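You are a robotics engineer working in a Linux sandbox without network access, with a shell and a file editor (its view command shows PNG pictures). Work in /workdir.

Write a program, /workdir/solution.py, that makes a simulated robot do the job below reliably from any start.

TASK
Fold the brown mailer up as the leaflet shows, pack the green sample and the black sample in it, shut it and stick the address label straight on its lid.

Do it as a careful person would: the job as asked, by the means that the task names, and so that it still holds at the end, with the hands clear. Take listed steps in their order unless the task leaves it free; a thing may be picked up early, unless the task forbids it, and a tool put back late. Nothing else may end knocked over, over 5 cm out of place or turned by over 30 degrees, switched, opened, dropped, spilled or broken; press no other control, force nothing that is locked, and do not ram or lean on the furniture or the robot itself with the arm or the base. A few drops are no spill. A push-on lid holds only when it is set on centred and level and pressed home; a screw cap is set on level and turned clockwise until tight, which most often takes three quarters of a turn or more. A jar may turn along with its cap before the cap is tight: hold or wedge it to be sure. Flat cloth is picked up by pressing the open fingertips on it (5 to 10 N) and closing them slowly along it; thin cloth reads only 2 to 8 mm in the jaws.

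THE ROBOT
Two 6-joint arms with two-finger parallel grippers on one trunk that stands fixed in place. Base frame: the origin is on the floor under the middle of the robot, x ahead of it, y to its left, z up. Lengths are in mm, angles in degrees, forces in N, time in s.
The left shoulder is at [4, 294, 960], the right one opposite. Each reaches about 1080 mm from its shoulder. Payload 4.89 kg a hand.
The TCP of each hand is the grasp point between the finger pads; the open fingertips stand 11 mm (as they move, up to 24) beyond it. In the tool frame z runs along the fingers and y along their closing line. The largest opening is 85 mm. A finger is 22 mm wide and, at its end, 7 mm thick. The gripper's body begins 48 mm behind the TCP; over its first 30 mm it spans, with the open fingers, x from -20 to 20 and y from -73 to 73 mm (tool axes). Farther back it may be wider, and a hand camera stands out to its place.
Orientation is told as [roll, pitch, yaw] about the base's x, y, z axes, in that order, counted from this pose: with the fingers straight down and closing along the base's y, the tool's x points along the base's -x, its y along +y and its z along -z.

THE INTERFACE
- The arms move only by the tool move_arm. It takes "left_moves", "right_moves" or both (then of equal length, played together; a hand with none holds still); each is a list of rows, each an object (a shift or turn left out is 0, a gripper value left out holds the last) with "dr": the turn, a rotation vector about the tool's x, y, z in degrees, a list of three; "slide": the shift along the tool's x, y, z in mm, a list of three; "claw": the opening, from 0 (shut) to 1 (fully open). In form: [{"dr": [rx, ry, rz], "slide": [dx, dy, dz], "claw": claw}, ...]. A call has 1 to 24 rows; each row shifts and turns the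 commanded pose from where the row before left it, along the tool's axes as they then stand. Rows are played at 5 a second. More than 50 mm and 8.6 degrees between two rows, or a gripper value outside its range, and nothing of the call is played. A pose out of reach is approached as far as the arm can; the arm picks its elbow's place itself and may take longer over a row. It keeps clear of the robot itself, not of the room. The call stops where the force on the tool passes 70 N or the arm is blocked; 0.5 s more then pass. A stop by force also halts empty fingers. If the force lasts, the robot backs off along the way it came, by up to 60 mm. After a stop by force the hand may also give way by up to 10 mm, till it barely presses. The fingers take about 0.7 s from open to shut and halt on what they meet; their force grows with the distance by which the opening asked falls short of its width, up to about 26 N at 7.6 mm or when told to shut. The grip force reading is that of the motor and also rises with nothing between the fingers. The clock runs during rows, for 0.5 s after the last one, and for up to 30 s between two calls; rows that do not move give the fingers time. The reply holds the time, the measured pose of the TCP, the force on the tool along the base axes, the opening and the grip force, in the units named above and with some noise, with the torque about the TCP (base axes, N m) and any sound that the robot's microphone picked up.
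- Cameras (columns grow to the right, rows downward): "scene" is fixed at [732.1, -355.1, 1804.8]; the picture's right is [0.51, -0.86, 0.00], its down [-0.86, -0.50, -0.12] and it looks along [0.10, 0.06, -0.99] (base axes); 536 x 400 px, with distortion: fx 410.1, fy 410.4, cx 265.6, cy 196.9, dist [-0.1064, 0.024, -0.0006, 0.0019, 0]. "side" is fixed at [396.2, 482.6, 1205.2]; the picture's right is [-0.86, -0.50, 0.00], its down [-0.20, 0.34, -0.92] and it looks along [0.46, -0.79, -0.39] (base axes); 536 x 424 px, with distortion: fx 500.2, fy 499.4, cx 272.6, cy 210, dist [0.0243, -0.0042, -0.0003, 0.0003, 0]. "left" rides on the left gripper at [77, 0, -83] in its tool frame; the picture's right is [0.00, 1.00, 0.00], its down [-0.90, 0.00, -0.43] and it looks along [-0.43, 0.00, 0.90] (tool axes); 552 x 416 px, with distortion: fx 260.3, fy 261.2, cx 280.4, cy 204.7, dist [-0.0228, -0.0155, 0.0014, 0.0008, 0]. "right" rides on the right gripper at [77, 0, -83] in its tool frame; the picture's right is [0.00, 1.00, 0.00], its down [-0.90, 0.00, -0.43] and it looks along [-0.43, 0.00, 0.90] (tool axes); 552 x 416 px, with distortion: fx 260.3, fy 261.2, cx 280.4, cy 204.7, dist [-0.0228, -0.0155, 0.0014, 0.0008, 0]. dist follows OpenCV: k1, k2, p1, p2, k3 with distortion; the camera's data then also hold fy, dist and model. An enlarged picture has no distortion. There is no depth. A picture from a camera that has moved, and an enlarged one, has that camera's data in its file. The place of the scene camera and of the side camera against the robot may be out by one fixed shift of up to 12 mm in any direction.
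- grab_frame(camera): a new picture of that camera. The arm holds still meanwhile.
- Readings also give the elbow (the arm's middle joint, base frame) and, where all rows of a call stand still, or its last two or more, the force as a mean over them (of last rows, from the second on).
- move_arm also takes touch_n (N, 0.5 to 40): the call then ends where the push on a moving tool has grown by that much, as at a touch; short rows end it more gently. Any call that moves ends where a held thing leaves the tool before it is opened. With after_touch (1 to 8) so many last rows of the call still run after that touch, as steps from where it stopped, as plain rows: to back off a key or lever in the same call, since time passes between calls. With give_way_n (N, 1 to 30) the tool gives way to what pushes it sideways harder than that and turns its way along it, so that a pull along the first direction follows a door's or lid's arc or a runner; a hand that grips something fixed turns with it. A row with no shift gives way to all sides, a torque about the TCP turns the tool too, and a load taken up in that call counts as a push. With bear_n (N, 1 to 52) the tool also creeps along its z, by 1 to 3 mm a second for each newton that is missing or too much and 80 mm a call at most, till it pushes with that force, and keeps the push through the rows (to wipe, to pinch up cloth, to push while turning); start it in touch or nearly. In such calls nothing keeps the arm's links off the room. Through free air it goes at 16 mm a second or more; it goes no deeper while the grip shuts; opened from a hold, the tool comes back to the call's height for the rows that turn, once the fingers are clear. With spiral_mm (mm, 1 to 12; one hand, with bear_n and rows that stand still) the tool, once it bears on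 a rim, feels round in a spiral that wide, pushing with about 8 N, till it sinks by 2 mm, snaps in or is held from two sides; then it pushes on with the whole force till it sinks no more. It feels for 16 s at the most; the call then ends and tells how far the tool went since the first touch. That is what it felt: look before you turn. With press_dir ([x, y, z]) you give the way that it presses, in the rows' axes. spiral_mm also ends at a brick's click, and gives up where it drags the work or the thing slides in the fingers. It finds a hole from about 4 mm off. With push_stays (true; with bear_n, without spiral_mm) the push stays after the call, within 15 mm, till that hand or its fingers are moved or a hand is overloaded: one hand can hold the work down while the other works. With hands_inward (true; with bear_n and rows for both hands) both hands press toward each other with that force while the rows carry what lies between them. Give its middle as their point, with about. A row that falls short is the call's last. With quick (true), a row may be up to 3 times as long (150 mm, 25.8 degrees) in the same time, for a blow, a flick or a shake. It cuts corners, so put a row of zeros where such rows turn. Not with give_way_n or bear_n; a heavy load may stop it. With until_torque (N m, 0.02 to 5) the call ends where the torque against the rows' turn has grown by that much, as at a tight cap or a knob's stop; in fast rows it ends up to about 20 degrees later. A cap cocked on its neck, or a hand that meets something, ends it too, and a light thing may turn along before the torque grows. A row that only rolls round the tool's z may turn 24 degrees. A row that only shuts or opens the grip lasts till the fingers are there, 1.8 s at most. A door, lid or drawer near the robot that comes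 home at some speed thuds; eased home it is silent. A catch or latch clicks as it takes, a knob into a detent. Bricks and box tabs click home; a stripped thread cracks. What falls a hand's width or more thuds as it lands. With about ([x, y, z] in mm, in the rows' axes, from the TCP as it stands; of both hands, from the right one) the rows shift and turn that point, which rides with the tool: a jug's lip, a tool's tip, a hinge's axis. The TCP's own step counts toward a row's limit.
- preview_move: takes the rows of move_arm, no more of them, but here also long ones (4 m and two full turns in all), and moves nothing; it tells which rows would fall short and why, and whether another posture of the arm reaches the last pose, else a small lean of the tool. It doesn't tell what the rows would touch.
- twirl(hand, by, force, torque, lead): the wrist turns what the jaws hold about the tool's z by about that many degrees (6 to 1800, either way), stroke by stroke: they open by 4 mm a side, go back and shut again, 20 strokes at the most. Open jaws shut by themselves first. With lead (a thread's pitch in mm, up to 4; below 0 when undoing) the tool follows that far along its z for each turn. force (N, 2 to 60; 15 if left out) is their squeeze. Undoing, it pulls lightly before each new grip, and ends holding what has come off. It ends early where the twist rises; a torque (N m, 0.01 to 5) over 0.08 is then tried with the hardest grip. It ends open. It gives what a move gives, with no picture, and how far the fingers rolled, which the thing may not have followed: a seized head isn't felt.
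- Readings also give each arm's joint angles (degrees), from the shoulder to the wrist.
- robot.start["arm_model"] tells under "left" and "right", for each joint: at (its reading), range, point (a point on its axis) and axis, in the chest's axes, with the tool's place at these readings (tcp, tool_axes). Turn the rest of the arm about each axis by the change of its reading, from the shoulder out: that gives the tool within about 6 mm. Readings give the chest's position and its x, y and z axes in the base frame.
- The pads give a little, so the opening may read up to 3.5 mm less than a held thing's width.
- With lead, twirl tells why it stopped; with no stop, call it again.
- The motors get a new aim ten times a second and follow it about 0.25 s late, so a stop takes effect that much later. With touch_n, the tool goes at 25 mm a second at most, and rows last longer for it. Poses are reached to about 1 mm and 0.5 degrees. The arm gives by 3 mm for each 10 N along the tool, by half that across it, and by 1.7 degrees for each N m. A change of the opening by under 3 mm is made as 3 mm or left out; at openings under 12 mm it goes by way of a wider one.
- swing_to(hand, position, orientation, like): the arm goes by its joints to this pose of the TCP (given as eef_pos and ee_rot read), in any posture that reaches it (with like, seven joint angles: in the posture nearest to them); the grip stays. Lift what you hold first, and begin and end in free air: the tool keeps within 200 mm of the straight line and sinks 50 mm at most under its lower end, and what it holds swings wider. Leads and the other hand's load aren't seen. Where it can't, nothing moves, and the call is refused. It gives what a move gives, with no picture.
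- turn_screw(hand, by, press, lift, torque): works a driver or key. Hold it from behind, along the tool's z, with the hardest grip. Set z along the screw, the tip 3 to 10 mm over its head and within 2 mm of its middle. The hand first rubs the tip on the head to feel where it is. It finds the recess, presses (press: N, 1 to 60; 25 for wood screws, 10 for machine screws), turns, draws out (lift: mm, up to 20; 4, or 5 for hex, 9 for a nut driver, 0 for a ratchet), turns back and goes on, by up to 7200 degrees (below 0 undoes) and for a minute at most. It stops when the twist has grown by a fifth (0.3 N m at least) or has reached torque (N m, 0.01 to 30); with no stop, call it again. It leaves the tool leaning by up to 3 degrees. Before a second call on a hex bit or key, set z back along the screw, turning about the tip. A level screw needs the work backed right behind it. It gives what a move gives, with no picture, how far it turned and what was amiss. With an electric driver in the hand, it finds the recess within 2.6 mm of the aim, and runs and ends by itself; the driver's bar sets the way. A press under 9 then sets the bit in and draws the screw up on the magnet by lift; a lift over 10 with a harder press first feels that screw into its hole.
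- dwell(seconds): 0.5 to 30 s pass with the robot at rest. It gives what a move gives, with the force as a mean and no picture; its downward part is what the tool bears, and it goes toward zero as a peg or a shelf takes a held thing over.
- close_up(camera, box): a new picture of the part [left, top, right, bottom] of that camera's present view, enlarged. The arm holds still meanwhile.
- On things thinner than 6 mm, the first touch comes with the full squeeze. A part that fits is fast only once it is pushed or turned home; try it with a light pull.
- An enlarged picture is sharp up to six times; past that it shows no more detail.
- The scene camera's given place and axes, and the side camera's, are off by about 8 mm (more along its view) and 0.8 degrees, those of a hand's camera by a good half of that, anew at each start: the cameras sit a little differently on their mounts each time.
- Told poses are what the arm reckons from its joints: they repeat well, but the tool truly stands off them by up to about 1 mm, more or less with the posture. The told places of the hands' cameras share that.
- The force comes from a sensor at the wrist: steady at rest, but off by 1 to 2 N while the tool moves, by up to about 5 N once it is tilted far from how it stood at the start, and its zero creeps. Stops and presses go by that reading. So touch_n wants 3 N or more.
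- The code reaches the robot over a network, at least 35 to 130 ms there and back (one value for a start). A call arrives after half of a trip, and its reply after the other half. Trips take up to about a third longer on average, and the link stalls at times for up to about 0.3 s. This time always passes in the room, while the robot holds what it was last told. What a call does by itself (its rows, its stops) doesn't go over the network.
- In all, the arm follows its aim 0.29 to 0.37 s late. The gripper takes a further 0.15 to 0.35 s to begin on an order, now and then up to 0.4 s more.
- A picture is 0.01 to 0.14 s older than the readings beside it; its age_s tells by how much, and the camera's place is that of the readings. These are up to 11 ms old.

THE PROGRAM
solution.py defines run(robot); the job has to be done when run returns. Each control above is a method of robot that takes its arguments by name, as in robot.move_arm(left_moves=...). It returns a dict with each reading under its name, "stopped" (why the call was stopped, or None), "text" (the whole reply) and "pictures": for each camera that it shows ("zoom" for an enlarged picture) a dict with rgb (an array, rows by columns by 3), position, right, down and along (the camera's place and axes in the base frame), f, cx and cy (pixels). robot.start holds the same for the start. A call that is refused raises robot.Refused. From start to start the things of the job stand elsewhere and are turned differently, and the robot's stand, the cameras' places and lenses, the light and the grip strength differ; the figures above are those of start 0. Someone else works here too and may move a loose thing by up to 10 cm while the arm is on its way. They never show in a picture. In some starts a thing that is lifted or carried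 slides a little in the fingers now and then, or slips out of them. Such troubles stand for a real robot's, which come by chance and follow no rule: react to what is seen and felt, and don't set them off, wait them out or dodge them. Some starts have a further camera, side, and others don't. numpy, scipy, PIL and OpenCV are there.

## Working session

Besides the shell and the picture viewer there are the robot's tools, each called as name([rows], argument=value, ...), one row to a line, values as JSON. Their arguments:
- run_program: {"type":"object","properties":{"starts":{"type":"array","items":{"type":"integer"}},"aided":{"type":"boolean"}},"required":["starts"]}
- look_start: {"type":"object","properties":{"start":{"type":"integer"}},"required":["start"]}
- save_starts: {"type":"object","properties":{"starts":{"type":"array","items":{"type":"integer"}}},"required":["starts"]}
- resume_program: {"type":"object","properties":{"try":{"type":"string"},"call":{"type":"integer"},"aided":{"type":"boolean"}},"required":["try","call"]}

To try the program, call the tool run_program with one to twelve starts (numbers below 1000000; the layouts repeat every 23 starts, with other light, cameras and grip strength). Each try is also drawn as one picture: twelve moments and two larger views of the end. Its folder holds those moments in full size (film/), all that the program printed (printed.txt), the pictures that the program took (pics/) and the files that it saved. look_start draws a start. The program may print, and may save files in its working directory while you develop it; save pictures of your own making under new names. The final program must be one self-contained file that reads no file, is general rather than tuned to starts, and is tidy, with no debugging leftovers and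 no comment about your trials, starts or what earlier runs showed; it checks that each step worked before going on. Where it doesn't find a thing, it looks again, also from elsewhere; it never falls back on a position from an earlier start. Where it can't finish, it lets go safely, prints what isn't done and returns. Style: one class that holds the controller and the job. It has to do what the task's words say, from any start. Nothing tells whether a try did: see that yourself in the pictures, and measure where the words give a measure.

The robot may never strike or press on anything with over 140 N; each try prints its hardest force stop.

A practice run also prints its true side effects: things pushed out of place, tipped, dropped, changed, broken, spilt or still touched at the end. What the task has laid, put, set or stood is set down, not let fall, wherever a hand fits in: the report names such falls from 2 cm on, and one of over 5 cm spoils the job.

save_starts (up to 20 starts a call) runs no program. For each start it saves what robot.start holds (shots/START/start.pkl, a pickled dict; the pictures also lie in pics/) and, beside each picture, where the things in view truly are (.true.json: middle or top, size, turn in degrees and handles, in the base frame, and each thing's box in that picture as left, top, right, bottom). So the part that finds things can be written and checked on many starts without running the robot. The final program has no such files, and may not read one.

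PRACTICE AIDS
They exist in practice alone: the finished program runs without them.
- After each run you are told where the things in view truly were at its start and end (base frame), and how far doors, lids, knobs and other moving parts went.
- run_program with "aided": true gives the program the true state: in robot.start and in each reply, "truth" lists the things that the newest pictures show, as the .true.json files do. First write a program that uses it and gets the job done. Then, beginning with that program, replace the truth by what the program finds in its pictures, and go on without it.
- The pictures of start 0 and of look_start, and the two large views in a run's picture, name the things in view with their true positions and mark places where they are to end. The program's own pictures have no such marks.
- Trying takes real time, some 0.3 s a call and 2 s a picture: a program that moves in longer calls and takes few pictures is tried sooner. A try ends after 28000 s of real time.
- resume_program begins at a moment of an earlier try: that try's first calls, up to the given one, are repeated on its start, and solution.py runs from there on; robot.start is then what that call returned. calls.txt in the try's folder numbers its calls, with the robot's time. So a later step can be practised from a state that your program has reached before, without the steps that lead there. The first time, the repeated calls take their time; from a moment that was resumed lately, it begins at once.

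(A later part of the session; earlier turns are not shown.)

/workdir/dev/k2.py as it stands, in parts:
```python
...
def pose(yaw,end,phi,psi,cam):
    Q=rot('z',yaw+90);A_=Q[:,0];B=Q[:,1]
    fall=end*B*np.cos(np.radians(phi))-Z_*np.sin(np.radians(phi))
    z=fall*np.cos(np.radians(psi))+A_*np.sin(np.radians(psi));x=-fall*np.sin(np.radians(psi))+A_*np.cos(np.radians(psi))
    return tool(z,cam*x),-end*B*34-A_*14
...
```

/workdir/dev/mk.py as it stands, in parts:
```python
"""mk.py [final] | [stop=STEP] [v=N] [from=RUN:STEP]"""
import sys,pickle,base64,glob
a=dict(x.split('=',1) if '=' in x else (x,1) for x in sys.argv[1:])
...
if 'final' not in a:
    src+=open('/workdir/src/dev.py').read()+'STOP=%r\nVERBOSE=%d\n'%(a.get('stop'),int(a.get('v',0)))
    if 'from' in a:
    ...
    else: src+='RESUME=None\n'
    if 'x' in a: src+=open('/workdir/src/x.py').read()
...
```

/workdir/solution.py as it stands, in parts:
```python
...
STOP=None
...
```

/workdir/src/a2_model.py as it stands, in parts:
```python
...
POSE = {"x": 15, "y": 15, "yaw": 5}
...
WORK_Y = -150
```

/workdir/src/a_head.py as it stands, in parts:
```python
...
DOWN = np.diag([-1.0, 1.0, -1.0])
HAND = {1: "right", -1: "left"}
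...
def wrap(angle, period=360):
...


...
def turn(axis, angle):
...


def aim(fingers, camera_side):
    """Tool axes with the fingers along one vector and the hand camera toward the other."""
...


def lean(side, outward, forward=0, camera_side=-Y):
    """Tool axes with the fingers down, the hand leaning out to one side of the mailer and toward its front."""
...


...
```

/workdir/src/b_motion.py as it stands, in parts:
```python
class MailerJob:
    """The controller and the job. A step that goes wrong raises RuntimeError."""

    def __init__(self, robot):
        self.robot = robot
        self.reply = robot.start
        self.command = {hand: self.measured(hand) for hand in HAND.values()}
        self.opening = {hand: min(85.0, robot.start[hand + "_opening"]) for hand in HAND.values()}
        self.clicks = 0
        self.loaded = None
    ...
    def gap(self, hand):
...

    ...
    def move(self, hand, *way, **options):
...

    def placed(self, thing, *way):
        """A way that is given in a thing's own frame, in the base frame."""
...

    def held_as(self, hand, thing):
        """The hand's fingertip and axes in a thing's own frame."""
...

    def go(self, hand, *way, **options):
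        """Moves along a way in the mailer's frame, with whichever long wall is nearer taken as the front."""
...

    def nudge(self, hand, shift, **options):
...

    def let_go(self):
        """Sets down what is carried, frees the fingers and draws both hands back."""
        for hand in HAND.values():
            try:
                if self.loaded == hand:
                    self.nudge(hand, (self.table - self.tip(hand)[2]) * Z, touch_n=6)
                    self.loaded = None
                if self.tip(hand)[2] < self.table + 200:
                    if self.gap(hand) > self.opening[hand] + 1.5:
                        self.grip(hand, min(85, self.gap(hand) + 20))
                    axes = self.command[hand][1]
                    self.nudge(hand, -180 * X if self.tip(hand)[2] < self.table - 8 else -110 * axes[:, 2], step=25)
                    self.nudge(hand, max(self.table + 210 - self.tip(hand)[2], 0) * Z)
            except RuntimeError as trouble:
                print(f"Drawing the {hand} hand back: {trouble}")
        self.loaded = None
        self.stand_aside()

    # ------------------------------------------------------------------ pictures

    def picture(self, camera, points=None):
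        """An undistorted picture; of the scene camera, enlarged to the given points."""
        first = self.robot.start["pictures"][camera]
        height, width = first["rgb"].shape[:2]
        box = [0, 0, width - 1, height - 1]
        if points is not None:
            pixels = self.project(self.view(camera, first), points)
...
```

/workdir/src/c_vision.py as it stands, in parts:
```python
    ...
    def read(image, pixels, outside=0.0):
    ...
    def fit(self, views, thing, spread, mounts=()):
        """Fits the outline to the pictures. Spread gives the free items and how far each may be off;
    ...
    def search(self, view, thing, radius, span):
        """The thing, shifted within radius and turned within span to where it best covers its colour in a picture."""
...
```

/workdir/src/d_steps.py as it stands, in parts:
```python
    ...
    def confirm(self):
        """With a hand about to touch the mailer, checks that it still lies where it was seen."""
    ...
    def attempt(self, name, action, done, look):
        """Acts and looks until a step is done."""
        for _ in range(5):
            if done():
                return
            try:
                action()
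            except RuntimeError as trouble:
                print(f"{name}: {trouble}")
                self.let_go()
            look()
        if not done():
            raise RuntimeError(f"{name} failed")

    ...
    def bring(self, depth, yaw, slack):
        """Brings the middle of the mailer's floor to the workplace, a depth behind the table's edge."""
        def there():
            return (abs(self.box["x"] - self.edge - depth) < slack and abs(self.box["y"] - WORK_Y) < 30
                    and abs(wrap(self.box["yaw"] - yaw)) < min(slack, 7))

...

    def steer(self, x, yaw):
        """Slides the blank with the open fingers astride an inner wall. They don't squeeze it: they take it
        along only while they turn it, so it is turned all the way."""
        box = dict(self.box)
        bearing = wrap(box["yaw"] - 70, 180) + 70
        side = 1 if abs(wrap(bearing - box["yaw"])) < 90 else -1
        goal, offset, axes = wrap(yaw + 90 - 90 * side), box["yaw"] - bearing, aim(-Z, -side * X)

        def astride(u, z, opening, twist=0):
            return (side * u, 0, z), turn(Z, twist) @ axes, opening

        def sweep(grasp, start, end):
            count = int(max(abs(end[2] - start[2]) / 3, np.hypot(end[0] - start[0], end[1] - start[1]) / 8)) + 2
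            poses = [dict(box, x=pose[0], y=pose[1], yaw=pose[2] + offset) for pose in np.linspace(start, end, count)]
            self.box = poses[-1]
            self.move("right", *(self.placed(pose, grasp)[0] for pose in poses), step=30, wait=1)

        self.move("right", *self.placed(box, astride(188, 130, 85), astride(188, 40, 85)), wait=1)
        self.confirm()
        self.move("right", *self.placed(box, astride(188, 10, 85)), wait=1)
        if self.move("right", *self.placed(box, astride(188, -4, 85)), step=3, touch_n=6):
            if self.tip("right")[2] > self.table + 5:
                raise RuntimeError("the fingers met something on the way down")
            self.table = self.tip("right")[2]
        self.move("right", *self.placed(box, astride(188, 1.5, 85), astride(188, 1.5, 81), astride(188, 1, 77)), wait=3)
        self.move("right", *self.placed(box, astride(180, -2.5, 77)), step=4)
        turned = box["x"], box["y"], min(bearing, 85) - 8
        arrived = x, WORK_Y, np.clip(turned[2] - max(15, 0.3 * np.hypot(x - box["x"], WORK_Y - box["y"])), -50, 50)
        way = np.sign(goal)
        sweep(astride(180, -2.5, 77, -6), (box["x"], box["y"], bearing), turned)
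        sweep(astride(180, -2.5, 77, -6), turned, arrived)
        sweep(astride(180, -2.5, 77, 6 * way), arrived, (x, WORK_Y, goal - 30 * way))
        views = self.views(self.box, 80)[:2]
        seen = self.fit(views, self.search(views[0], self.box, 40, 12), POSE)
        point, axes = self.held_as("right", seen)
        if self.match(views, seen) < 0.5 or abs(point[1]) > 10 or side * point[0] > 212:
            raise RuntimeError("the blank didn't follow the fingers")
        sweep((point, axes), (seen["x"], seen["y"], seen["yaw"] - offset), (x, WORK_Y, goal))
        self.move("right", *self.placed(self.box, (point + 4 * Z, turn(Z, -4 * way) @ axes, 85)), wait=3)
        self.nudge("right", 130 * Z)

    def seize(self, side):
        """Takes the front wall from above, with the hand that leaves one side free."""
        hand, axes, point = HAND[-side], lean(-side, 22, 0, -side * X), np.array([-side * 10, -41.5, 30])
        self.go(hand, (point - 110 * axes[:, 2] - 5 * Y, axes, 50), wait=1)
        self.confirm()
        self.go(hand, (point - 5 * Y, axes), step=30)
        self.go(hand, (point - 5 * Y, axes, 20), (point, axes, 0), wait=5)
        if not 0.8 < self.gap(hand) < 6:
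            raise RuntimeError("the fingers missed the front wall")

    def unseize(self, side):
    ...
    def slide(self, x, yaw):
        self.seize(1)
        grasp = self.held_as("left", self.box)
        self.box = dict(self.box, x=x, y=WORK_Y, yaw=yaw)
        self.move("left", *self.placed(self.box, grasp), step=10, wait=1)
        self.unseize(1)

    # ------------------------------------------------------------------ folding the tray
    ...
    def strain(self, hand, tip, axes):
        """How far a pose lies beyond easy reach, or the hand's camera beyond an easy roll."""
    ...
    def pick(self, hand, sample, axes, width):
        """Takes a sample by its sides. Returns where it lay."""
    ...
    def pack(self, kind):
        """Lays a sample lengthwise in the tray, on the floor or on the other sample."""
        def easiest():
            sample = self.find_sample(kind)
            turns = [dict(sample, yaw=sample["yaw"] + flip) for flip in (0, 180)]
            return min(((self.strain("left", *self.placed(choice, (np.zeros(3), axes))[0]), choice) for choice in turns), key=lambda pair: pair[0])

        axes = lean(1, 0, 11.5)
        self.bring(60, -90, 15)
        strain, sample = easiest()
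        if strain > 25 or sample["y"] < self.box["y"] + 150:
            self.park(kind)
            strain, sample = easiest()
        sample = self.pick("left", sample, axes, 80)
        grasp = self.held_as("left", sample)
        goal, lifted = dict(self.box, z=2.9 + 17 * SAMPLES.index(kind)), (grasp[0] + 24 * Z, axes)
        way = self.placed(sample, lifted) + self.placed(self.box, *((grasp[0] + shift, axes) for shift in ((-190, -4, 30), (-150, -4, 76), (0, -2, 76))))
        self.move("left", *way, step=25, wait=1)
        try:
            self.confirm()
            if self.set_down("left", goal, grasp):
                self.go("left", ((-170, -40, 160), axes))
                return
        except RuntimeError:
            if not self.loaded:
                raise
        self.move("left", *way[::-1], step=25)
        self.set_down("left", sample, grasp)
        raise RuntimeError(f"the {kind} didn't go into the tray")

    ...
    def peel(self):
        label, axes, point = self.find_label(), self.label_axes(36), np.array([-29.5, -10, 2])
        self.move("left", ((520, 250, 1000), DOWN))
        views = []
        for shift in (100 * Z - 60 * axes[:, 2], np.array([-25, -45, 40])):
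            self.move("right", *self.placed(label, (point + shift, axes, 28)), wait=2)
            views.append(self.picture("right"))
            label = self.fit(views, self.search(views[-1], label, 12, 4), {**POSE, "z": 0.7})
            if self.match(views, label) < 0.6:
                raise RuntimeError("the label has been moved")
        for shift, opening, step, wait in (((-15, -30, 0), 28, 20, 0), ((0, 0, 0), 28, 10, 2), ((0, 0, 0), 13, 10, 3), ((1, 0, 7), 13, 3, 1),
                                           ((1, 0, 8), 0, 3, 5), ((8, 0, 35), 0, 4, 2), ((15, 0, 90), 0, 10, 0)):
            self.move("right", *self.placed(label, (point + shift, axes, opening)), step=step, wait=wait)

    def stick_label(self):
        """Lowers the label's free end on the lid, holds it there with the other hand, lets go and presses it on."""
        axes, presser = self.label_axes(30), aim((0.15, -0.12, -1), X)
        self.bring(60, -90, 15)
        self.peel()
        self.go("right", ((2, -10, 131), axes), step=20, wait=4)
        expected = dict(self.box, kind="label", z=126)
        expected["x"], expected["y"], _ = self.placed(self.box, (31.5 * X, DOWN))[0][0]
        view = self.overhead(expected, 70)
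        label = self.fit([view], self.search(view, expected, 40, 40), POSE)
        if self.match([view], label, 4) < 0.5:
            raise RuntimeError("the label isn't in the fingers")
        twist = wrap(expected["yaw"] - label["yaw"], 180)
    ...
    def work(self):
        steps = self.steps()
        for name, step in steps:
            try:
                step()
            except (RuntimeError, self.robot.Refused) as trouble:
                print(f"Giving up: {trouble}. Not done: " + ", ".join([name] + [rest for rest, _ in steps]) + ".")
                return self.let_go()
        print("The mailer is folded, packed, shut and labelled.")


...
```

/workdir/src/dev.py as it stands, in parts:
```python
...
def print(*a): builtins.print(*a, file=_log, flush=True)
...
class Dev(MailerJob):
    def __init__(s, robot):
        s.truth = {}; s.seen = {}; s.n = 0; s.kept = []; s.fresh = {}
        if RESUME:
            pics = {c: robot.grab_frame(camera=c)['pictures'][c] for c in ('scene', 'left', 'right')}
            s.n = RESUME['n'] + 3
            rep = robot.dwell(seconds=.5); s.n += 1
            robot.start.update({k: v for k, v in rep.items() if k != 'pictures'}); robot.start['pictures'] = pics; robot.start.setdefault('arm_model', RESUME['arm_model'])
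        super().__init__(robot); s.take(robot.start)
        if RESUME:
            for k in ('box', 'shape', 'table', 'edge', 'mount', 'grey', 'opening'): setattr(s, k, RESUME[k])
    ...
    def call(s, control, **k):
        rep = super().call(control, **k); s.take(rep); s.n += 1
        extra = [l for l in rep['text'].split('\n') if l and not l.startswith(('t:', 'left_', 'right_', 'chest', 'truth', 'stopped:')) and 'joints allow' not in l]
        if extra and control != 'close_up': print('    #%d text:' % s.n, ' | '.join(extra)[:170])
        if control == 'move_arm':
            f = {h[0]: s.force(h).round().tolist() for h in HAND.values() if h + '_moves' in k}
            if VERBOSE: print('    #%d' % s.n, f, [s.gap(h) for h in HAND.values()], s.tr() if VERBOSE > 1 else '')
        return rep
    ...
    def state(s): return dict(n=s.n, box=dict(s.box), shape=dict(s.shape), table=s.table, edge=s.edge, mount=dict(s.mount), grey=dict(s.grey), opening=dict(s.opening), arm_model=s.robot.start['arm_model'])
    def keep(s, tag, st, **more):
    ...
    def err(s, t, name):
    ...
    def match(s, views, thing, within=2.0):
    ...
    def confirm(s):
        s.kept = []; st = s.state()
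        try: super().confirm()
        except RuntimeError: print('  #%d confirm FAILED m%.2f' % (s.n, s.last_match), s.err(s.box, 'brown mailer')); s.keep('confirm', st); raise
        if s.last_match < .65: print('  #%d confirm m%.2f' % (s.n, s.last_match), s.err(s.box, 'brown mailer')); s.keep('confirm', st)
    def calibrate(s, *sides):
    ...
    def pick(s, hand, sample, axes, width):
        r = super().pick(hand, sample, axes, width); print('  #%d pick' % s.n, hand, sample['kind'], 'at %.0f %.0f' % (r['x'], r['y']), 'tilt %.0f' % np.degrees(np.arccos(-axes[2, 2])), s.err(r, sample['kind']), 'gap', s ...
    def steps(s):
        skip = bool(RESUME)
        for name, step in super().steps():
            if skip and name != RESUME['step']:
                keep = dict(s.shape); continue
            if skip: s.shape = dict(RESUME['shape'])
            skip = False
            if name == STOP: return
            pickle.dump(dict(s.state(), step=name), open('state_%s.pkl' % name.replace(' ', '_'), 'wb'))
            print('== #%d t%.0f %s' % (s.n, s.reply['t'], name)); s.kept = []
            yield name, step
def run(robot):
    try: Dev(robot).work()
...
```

```bash
cd /workdir; for r in 44 27 29; do echo "#### $r"; grep -v "as much as was asked" runs/043_start$r/log.txt | cut -c1-105 | grep -A28 " locate" | head -32; done
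```

```text
#### 44
  #47 t64 locate d109 y-318 yaw-71.8 err(-0.0 -0.1 0.2) m0.94 FW=0/0 BW=-1/-0
   #48 blank 757 -318 -72.0 fork [-187.6   -0.7   41.5] tw 0.0 gap 85.2 [-0.1  0.5  0.3] False 730.0
   #52 blank 757 -318 -72.0 fork [-187.9   -0.6   10.1] tw 0.5 gap 85.2 [-0.2  0.3 -0.2] False 730.0
   #53 blank 757 -318 -72.0 fork [-187.8   -0.1    0.1] tw 0.5 gap 85.2 [-0.1  0.7  1.3] True 730.0
   #54 blank 757 -318 -72.0 fork [-187.8   -0.8    1.2] tw -0.0 gap 77.2 [-0.1  0.1 -1.1] False 730.01859
   #55 blank 757 -318 -72.0 fork [-181.5   -0.9    0.1] tw -0.1 gap 78.0 [-0.8  4.2  5.6] False 730.01859
   #56 blank 761 -316 -81.0 fork [-178.1    1.5    0. ] tw -8.2 gap 78.5 [-3.9 -0.5  6. ] False 730.01859
   #57 blank 764 -316 -95.0 fork [-176.9    0.6    0.2] tw -8.5 gap 78.5 [-1.4  0.1  5.5] False 730.01859
   #58 blank 764 -317 -100.0 fork [-177.4    1.9    0. ] tw -8.9 gap 78.5 [-3.8  1.6  6.2] False 730.0185
   #59 blank 756 -289 -110.0 fork [-178.     1.4    0.2] tw -8.7 gap 78.5 [-2.5 -2.4  5.6] False 730.0185
   #60 blank 746 -253 -122.0 fork [-179.2    0.7    0.3] tw -8.3 gap 78.5 [-2.5 -1.9  6.5] False 730.0185
   #61 blank 737 -217 -133.0 fork [-179.8    2.     0.2] tw -9.2 gap 78.5 [-3.8 -2.3  6.1] False 730.0185
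   #62 blank 727 -182 -144.0 fork [-180.7    2.6    0. ] tw -9.8 gap 78.5 [-3.8 -1.4  6.7] False 730.0185
   #63 blank 721 -160 -151.0 fork [-180.8    1.9    0. ] tw -9.7 gap 78.5 [-2.1 -1.9  6.2] False 730.0185
   #64 blank 720 -159 -163.0 fork [-180.1    1.8    0.1] tw -9.6 gap 78.8 [-0.9  4.2  5.5] False 730.0185
   #65 blank 717 -159 -178.0 fork [-180.6    1.3    0.1] tw -9.6 gap 78.8 [0.8 3.6 4.4] False 730.0185905
   #66 blank 715 -159 -193.0 fork [-180.    -0.5    0.1] tw -9.0 gap 78.8 [0.1 3.5 5.2] False 730.0185905
   #67 blank 712 -158 -207.0 fork [-180.8    2.     0.2] tw -9.7 gap 78.5 [0.4 4.2 6.4] False 730.0185905
   #68 blank 711 -155 -222.0 fork [-181.2    2.2   -0. ] tw -9.4 gap 79.2 [3.6 3.4 6.7] False 730.0185905
   #69 blank 711 -152 -237.0 fork [-181.4    2.7   -0.1] tw -9.1 gap 79.2 [4.  1.8 6.9] False 730.0185905
   #73 blank 714 -152 -249.0 fork [-181.8    2.9    0.1] tw -8.8 gap 79.2 [3.9 1.8 7.4] False 730.0185905
   #74 blank 718 -153 -265.0 fork [-181.5   -0.1    0. ] tw -7.8 gap 79.6 [4.8 0.6 7.4] False 730.0185905
   #75 blank 720 -153 -270.0 fork [-181.4    3.1    0.1] tw -8.6 gap 79.2 [ 4.4 -0.2  7.3] False 730.0185
   #76 blank 719 -152 -271.0 fork [-181.6    0.5    0.3] tw -3.7 gap 85.2 [0.1 0.4 0. ] False 730.0185905
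   #77 blank 719 -152 -271.0 fork [-182.4    1.   130.8] tw -3.7 gap 85.2 [-0.4  0.5 -0.4] False 730.0185
#### 27
  #56 t70 locate d187 y-401 yaw80.3 err(0.3 -0.0 0.3) m0.94 FW=-0 BW=0/-0
   #57 blank 830 -401 80.0 fork [187.8   0.3  40.6] tw 0.2 gap 84.8 [0.  0.1 0.3] False 730.0
   #61 blank 830 -401 80.0 fork [187.7   0.3   9.6] tw 0.2 gap 84.8 [-0.6  0.   0.5] False 730.0
   #62 blank 830 -401 80.0 fork [187.7  -0.1  -0.1] tw 0.2 gap 85.2 [0.2 0.3 1.7] True 730.0
   #63 blank 830 -401 80.0 fork [188.9   0.7  -0.1] tw 0.3 gap 77.2 [-0.2  0.7  0.1] False 729.8184591829
   #64 blank 830 -401 80.0 fork [181.3   0.6  -0.3] tw 0.3 gap 77.6 [0.6 3.9 5.4] False 729.8184591829599
   #65 blank 834 -404 75.0 fork [182.1  -2.2  -0.5] tw -8.3 gap 78.0 [-3.4  1.2  6. ] False 729.818459182
   #66 blank 824 -383 66.0 fork [186.2   0.9  -0.1] tw -9.3 gap 78.4 [ 0.  -2.5  5.8] False 729.818459182
   #67 blank 805 -349 55.0 fork [186.5  -0.2  -0.1] tw -10.0 gap 78.4 [-2.6 -1.7  5.7] False 729.81845918
   #68 blank 787 -316 44.0 fork [187.   -1.3  -0.2] tw -10.6 gap 78.4 [-1.5 -2.3  5.5] False 729.81845918
   #69 blank 767 -281 32.0 fork [187.1  -0.8  -0.2] tw -10.4 gap 78.4 [-0.4 -1.1  6.4] False 729.81845918
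   #70 blank 747 -245 20.0 fork [187.3  -0.2   0.1] tw -10.3 gap 78.8 [ 1.2 -1.6  5.9] False 729.81845918
   #71 blank 727 -207 8.0 fork [187.6  -1.   -0.2] tw -10.3 gap 78.4 [ 3.4 -0.8  5.8] False 729.818459182
   #72 blank 707 -170 -4.0 fork [187.8   0.3  -0.1] tw -10.1 gap 78.4 [3.7 0.  5.5] False 729.81845918295
   #73 blank 703 -162 -6.0 fork [187.7  -1.2  -0.3] tw -10.7 gap 78.4 [2.5 0.9 6.1] False 729.81845918295
    #74 text: stopped in row 3 (right hand): the held thing left the tool; the commanded pose is now the 
   #75 blank 705 -152 1.0 fork [187.7   1.7  -0. ] tw 6.1 gap 77.6 [-1.5 -2.2  9.1] False 729.81845918295
   #76 blank 707 -154 16.0 fork [187.5  -0.6  -0.1] tw 5.5 gap 76.0 [ 1.3 -3.6  8.1] False 729.8184591829
   #77 blank 707 -157 31.0 fork [188.1   0.6  -0. ] tw 5.4 gap 75.6 [-1.  -1.1  9.5] False 729.8184591829
    #78 text: stopped in row 4 (right hand): the held thing left the tool; the commanded pose is now the 
   #79 blank 703 -152 44.0 fork [188.5  -1.2  -0.3] tw 7.2 gap 86.0 [-1.3 -0.7  7. ] False 729.8184591829
    #80 text: stopped in row 3 (right hand): the held thing left the tool; the commanded pose is now the 
   #81 blank 702 -154 57.0 fork [188.7   1.   -0.4] tw 8.9 gap 79.6 [ 3.2 -2.   6.8] False 729.8184591829
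   #85 blank 706 -153 68.0 fork [189.    0.6  -0.4] tw 8.6 gap 79.6 [ 3.1 -1.7  6.4] False 729.8184591829
   #86 blank 713 -150 82.0 fork [188.4   2.2   0. ] tw 8.8 gap 78.8 [ 1.7 -0.9  9.6] False 729.8184591829
   #87 blank 717 -149 90.0 fork [189.    3.   -0.1] tw 8.8 gap 79.2 [3.5 0.8 7.1] False 729.8184591829599
   #88 blank 716 -149 90.0 fork [188.5   2.9  -0.2] tw 4.9 gap 85.2 [-0.4  0.2  0.2] False 729.8184591829
   #89 blank 716 -149 90.0 fork [188.3   3.3 130.1] tw 4.9 gap 85.2 [-0.1  0.  -0.6] False 729.8184591829
#### 29
  #47 t62 locate d165 y-318 yaw1.4 err(1.2 0.8 0.4) m0.95 FW=-0/0 BW=0/-0
   #48 blank 763 -319 1.0 fork [188.9   1.4  39.5] tw 0.2 gap 85.2 [0.4 0.  0.5] False 730.0
   #52 blank 763 -319 1.0 fork [189.3   1.4   9.9] tw 0.2 gap 85.2 [0.  0.1 0.6] False 730.0
   #53 blank 763 -319 1.0 fork [189.3   1.3   0. ] tw 0.2 gap 85.2 [1.5 0.8 1.5] True 730.0
   #54 blank 763 -319 1.0 fork [189.1   2.4   0.5] tw 0.7 gap 77.2 [0.6 0.2 0. ] False 729.91845918296
   #55 blank 763 -319 1.0 fork [182.3   2.3   0.2] tw 0.6 gap 78.0 [ 3.4 -1.2  4.6] False 729.91845918296
   #56 blank 761 -324 -4.0 fork [183.   -0.9   0.5] tw -8.4 gap 77.6 [0.7 1.4 6.2] False 729.91845918296
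   #57 blank 745 -298 -11.0 fork [183.9  -0.5   0.5] tw -8.4 gap 77.6 [ 4.2 -1.1  6.7] False 729.91845918
   #58 blank 725 -264 -20.0 fork [183.7   0.3   0.4] tw -8.0 gap 77.6 [ 4.  -2.   6.2] False 729.91845918
   #59 blank 706 -229 -29.0 fork [183.    0.6   0.6] tw -7.8 gap 77.6 [ 3.4 -1.1  6.2] False 729.91845918
   #60 blank 687 -194 -38.0 fork [182.8   1.2   0.5] tw -7.5 gap 77.6 [ 3.8 -2.2  6.8] False 729.91845918
   #61 blank 668 -160 -46.0 fork [183.3  -1.5   0.5] tw -8.3 gap 77.6 [ 2.8 -3.8 10.1] False 729.91845918
   #62 blank 663 -153 -48.0 fork [183.5  -0.1   0.6] tw -7.9 gap 77.6 [ 2.7 -2.2  8. ] False 729.91845918
   #63 blank 644 -183 -26.0 fork [183.5   1.4   0.4] tw -6.0 gap 76.4 [-2.6 -5.5 11.9] False 729.91845918
   #64 blank 653 -185 -12.0 fork [184.4   1.    0.4] tw -5.4 gap 76.4 [-2.2 -4.7 11. ] False 729.91845918
   #65 blank 662 -187 3.0 fork [184.6  -0.2   0.3] tw -5.5 gap 76.0 [ 0.5 -4.3  9.4] False 729.9184591829
   #66 blank 671 -186 18.0 fork [185.2  -0.3   0.1] tw -5.4 gap 76.0 [-0.8 -1.2 10.6] False 729.918459182
   #67 blank 679 -185 32.0 fork [185.8  -0.1   0.2] tw -4.6 gap 76.0 [ 4.2 -5.6 10.5] False 729.918459182
   #68 blank 686 -180 46.0 fork [185.7   1.    0.2] tw -3.8 gap 76.4 [ 2.6 -5.3 11.5] False 729.918459182
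    #69 text: stopped in row 6 (right hand): the held thing left the tool; the commanded pose is now the 
   #70 blank 689 -174 61.0 fork [188.7  -2.1  -0.1] tw -3.8 gap 78.8 [-1.3 -1.7  7.8] False 729.918459182
    #71 text: stopped in row 1 (right hand): the held thing left the tool; the commanded pose is now the 
   #72 blank 688 -170 68.0 fork [189.4  -0.8  -0.2] tw -2.1 gap 78.0 [-1.3 -1.9  7. ] False 729.918459182
   #76 blank 676 -162 78.0 fork [191.    0.3  -0. ] tw -1.1 gap 74.0 [-1.7 -0.9 10.8] False 729.918459182
   #77 blank 663 -155 87.0 fork [192.9   2.5   0.2] tw 0.6 gap 78.4 [ 0.2 -1.4  7.2] False 729.9184591829
   #78 blank 662 -155 88.0 fork [193.   -1.6   0.8] tw -4.5 gap 85.2 [ 1.1 -0.1  0.7] False 729.918459182
   #79 blank 662 -155 88.0 fork [193.2  -1.2 130.3] tw -4.5 gap 85.2 [ 0.1 -0.3 -0.3] False 729.918459182
```

```bash
cd /workdir
python3 - <<'E'
p='src/d_steps.py';s=open(p).read()
a=s.index('    def steer(self');b=s.index('    def seize(self')
s=s[:a]+'''    def steer(self, x, yaw):
        """Slides the blank with the open fingers astride an inner wall and their tips on the table. They don't
        squeeze it: they take it along only while they turn it, so it is turned all the way."""
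        def astride(side, z, opening, twist=0):
            return (side * 177, 0, z), turn(Z, twist) @ aim(-Z, -side * X), opening

        def awkward(side):
            tip, axes, _ = self.placed(box, astride(side, 0, 85))[0]
            leftward = 1 if self.shape["back wall"] < 45 and box["y"] < WORK_Y - 40 else -1
            return self.strain("right", tip, axes) + 5 * max(self.edge + 5 - tip[0], 0) - leftward * tip[1] / 6 - tip[0] / 16

        def sweep(grasp, start, end):
            count = int(max(abs(end[2] - start[2]) / 3, np.hypot(end[0] - start[0], end[1] - start[1]) / 8)) + 2
            poses = [dict(box, x=pose[0], y=pose[1], yaw=pose[2] + offset) for pose in np.linspace(start, end, count)]
            self.box = poses[-1]
            self.move("right", *(self.placed(pose, grasp)[0] for pose in poses), step=30, wait=1)

        box = dict(self.box)
        side = min((1, -1), key=awkward)
        bearing, goal = wrap(box["yaw"] + 90 - 90 * side), wrap(yaw + 90 - 90 * side)
        offset, first, last = box["yaw"] - bearing, -1 if bearing > -20 else 1, np.sign(goal)
        height = 130 if self.shape["back wall"] < 45 else 235
        self.move("right", *self.placed(box, astride(side, height, 85), astride(side, 40, 85)), wait=1)
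        self.confirm()
        self.move("right", *self.placed(box, astride(side, 10, 85)), wait=1)
        if not self.move("right", *self.placed(box, astride(side, -8, 85)), step=3, touch_n=6) or self.tip("right")[2] > self.table + 2:
            raise RuntimeError("the fingers didn't come down on the table beside the blank")
        self.table = self.tip("right")[2]
        self.move("right", *self.placed(box, astride(side, 1, 80)), wait=4)
        self.move("right", *self.placed(box, astride(side, -2.2, 80)), wait=1)
        turned = box["x"], box["y"], np.clip(bearing, -85, 85) + 8 * first
        arrived = x, WORK_Y, np.clip(turned[2] + first * max(15, 0.3 * np.hypot(x - box["x"], WORK_Y - box["y"])), -50, 50)
        sweep(astride(side, -2.2, 80, 10 * first), (box["x"], box["y"], bearing), turned)
        sweep(astride(side, -2.2, 80, 10 * first), turned, arrived)
        sweep(astride(side, -2.2, 80, 10 * last), arrived, (x, WORK_Y, goal - 30 * last))
        views = self.views(self.box, 80)[:2]
        seen = self.fit(views, self.search(views[0], self.box, 40, 12), POSE)
        point, axes = self.held_as("right", seen)
        if self.match(views, seen) < 0.5 or abs(point[1]) > 12 or side * point[0] > 205:
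            raise RuntimeError("the blank didn't follow the fingers")
        sweep((point, axes), (seen["x"], seen["y"], seen["yaw"] - offset), (x, WORK_Y, goal))
        self.move("right", *self.placed(self.box, (point + 4 * Z, turn(Z, -6 * last) @ axes, 85)), wait=3)
        self.nudge("right", height * Z)

'''+s[b:]
s=s.replace('''        self.seize(1)
        grasp = self.held_as("left", self.box)
        self.box = dict(self.box, x=x, y=WORK_Y, yaw=yaw)
        self.move("left", *self.placed(self.box, grasp), step=10, wait=1)
        self.unseize(1)
''','''        side = 1 if self.box["y"] > WORK_Y - 50 else -1
        self.seize(side)
        grasp = self.held_as(HAND[-side], self.box)
        self.box = dict(self.box, x=x, y=WORK_Y, yaw=yaw)
        self.move(HAND[-side], *self.placed(self.box, grasp), step=10, wait=1)
        self.unseize(side)
''')
s=s.replace('''abs(self.box["y"] - WORK_Y) < 30
                    and abs(wrap(self.box["yaw"] - yaw)) < min(slack, 7))''','''abs(self.box["y"] - WORK_Y) < 20 + slack
                    and abs(wrap(self.box["yaw"] - yaw)) < 3 + slack / 3)''')
s=s.replace('''        self.bring(60, -90, 15)
        self.go(hand, ((-side * 150, 0, 260)''','''        self.bring(60, -90, 35)
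        self.go(hand, ((-side * 150, 0, 260)''')
s=s.replace('''        self.bring(60, -90, 15)
        holder, spot = lean(-1, 19''','''        self.bring(60, -90, 45)
        holder, spot = lean(-1, 19''')
s=s.replace('''        self.bring(60, -90, 15)
        self.peel()''','''        self.peel()''')
s=s.replace('''        for _ in range(5):
            if done():''','''        for _ in range(4):
            if done():''')
s=s.replace('''raise RuntimeError(f"{name} failed")''','''raise TimeoutError(f"{name} failed four times")''')
s=s.replace("except (RuntimeError, self.robot.Refused) as trouble","except (RuntimeError, TimeoutError, self.robot.Refused) as trouble")
s=s.replace('''        self.move("left", ((520, 250, 1000), DOWN))
''','''        self.move("left", ((520, 250, 1000), DOWN))
''')
open(p,'w').write(s)
p='src/b_motion.py';s=open(p).read()
a=s.index('    def let_go(self');b=s.index('    # ------------------------------------------------------------------ pictures')
s=s[:a]+'''    def let_go(self):
        """Sets down what is carried, frees the fingers and draws both hands back."""
        def try_to(move, *arguments, **options):
            try:
                move(*arguments, **options)
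            except RuntimeError as trouble:
                print(f"Drawing back: {trouble}")

        for hand in HAND.values():
            if self.loaded == hand:
                try_to(self.nudge, hand, (self.table - self.tip(hand)[2]) * Z, touch_n=6)
                self.loaded = None
            if self.tip(hand)[2] < self.table + 200:
                if self.gap(hand) > self.opening[hand] + 1.5:
                    try_to(self.grip, hand, min(85, self.gap(hand) + 20))
                back = -180 * X if self.tip(hand)[2] < self.table - 8 else -110 * self.command[hand][1][:, 2]
                try_to(self.nudge, hand, back, step=25)
                try_to(self.nudge, hand, max(self.table + 220 - self.tip(hand)[2], 0) * Z)
        try_to(self.stand_aside)

'''+s[b:]
s=s.replace('"""The controller and the job. A step that goes wrong raises RuntimeError."""','"""The controller and the job. A step that goes wrong raises RuntimeError; one that keeps going wrong, TimeoutError."""')
open(p,'w').write(s)
p='src/dev.py';s=open(p).read()
s=s.replace('''        r = super().pick(hand, sample, axes, width); print(''','''        s.kept = []; st = s.state()
        try: r = super().pick(hand, sample, axes, width)
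        except RuntimeError: print('  #%d pick FAILED m%.2f' % (s.n, s.last_match), s.err(sample, sample['kind'])); s.keep('pick', st, sample=sample); raise
        print(''')
s=s.replace('''            if name == STOP: return
''','''            if name == STOP or s.over: return
''').replace("s.truth = {};","s.over = False; s.truth = {};")
s=s.replace('''            yield name, step
''','''            def guarded(step=step):
                try: step()
                except BaseException: s.over = True; raise
            yield name, guarded
''')
s=s.replace("and 'joints allow' not in l]","and 'joints allow' not in l and 'as much as was asked' not in l]")
open(p,'w').write(s)
E
python3 dev/mk.py
```

```text
(no output)
```

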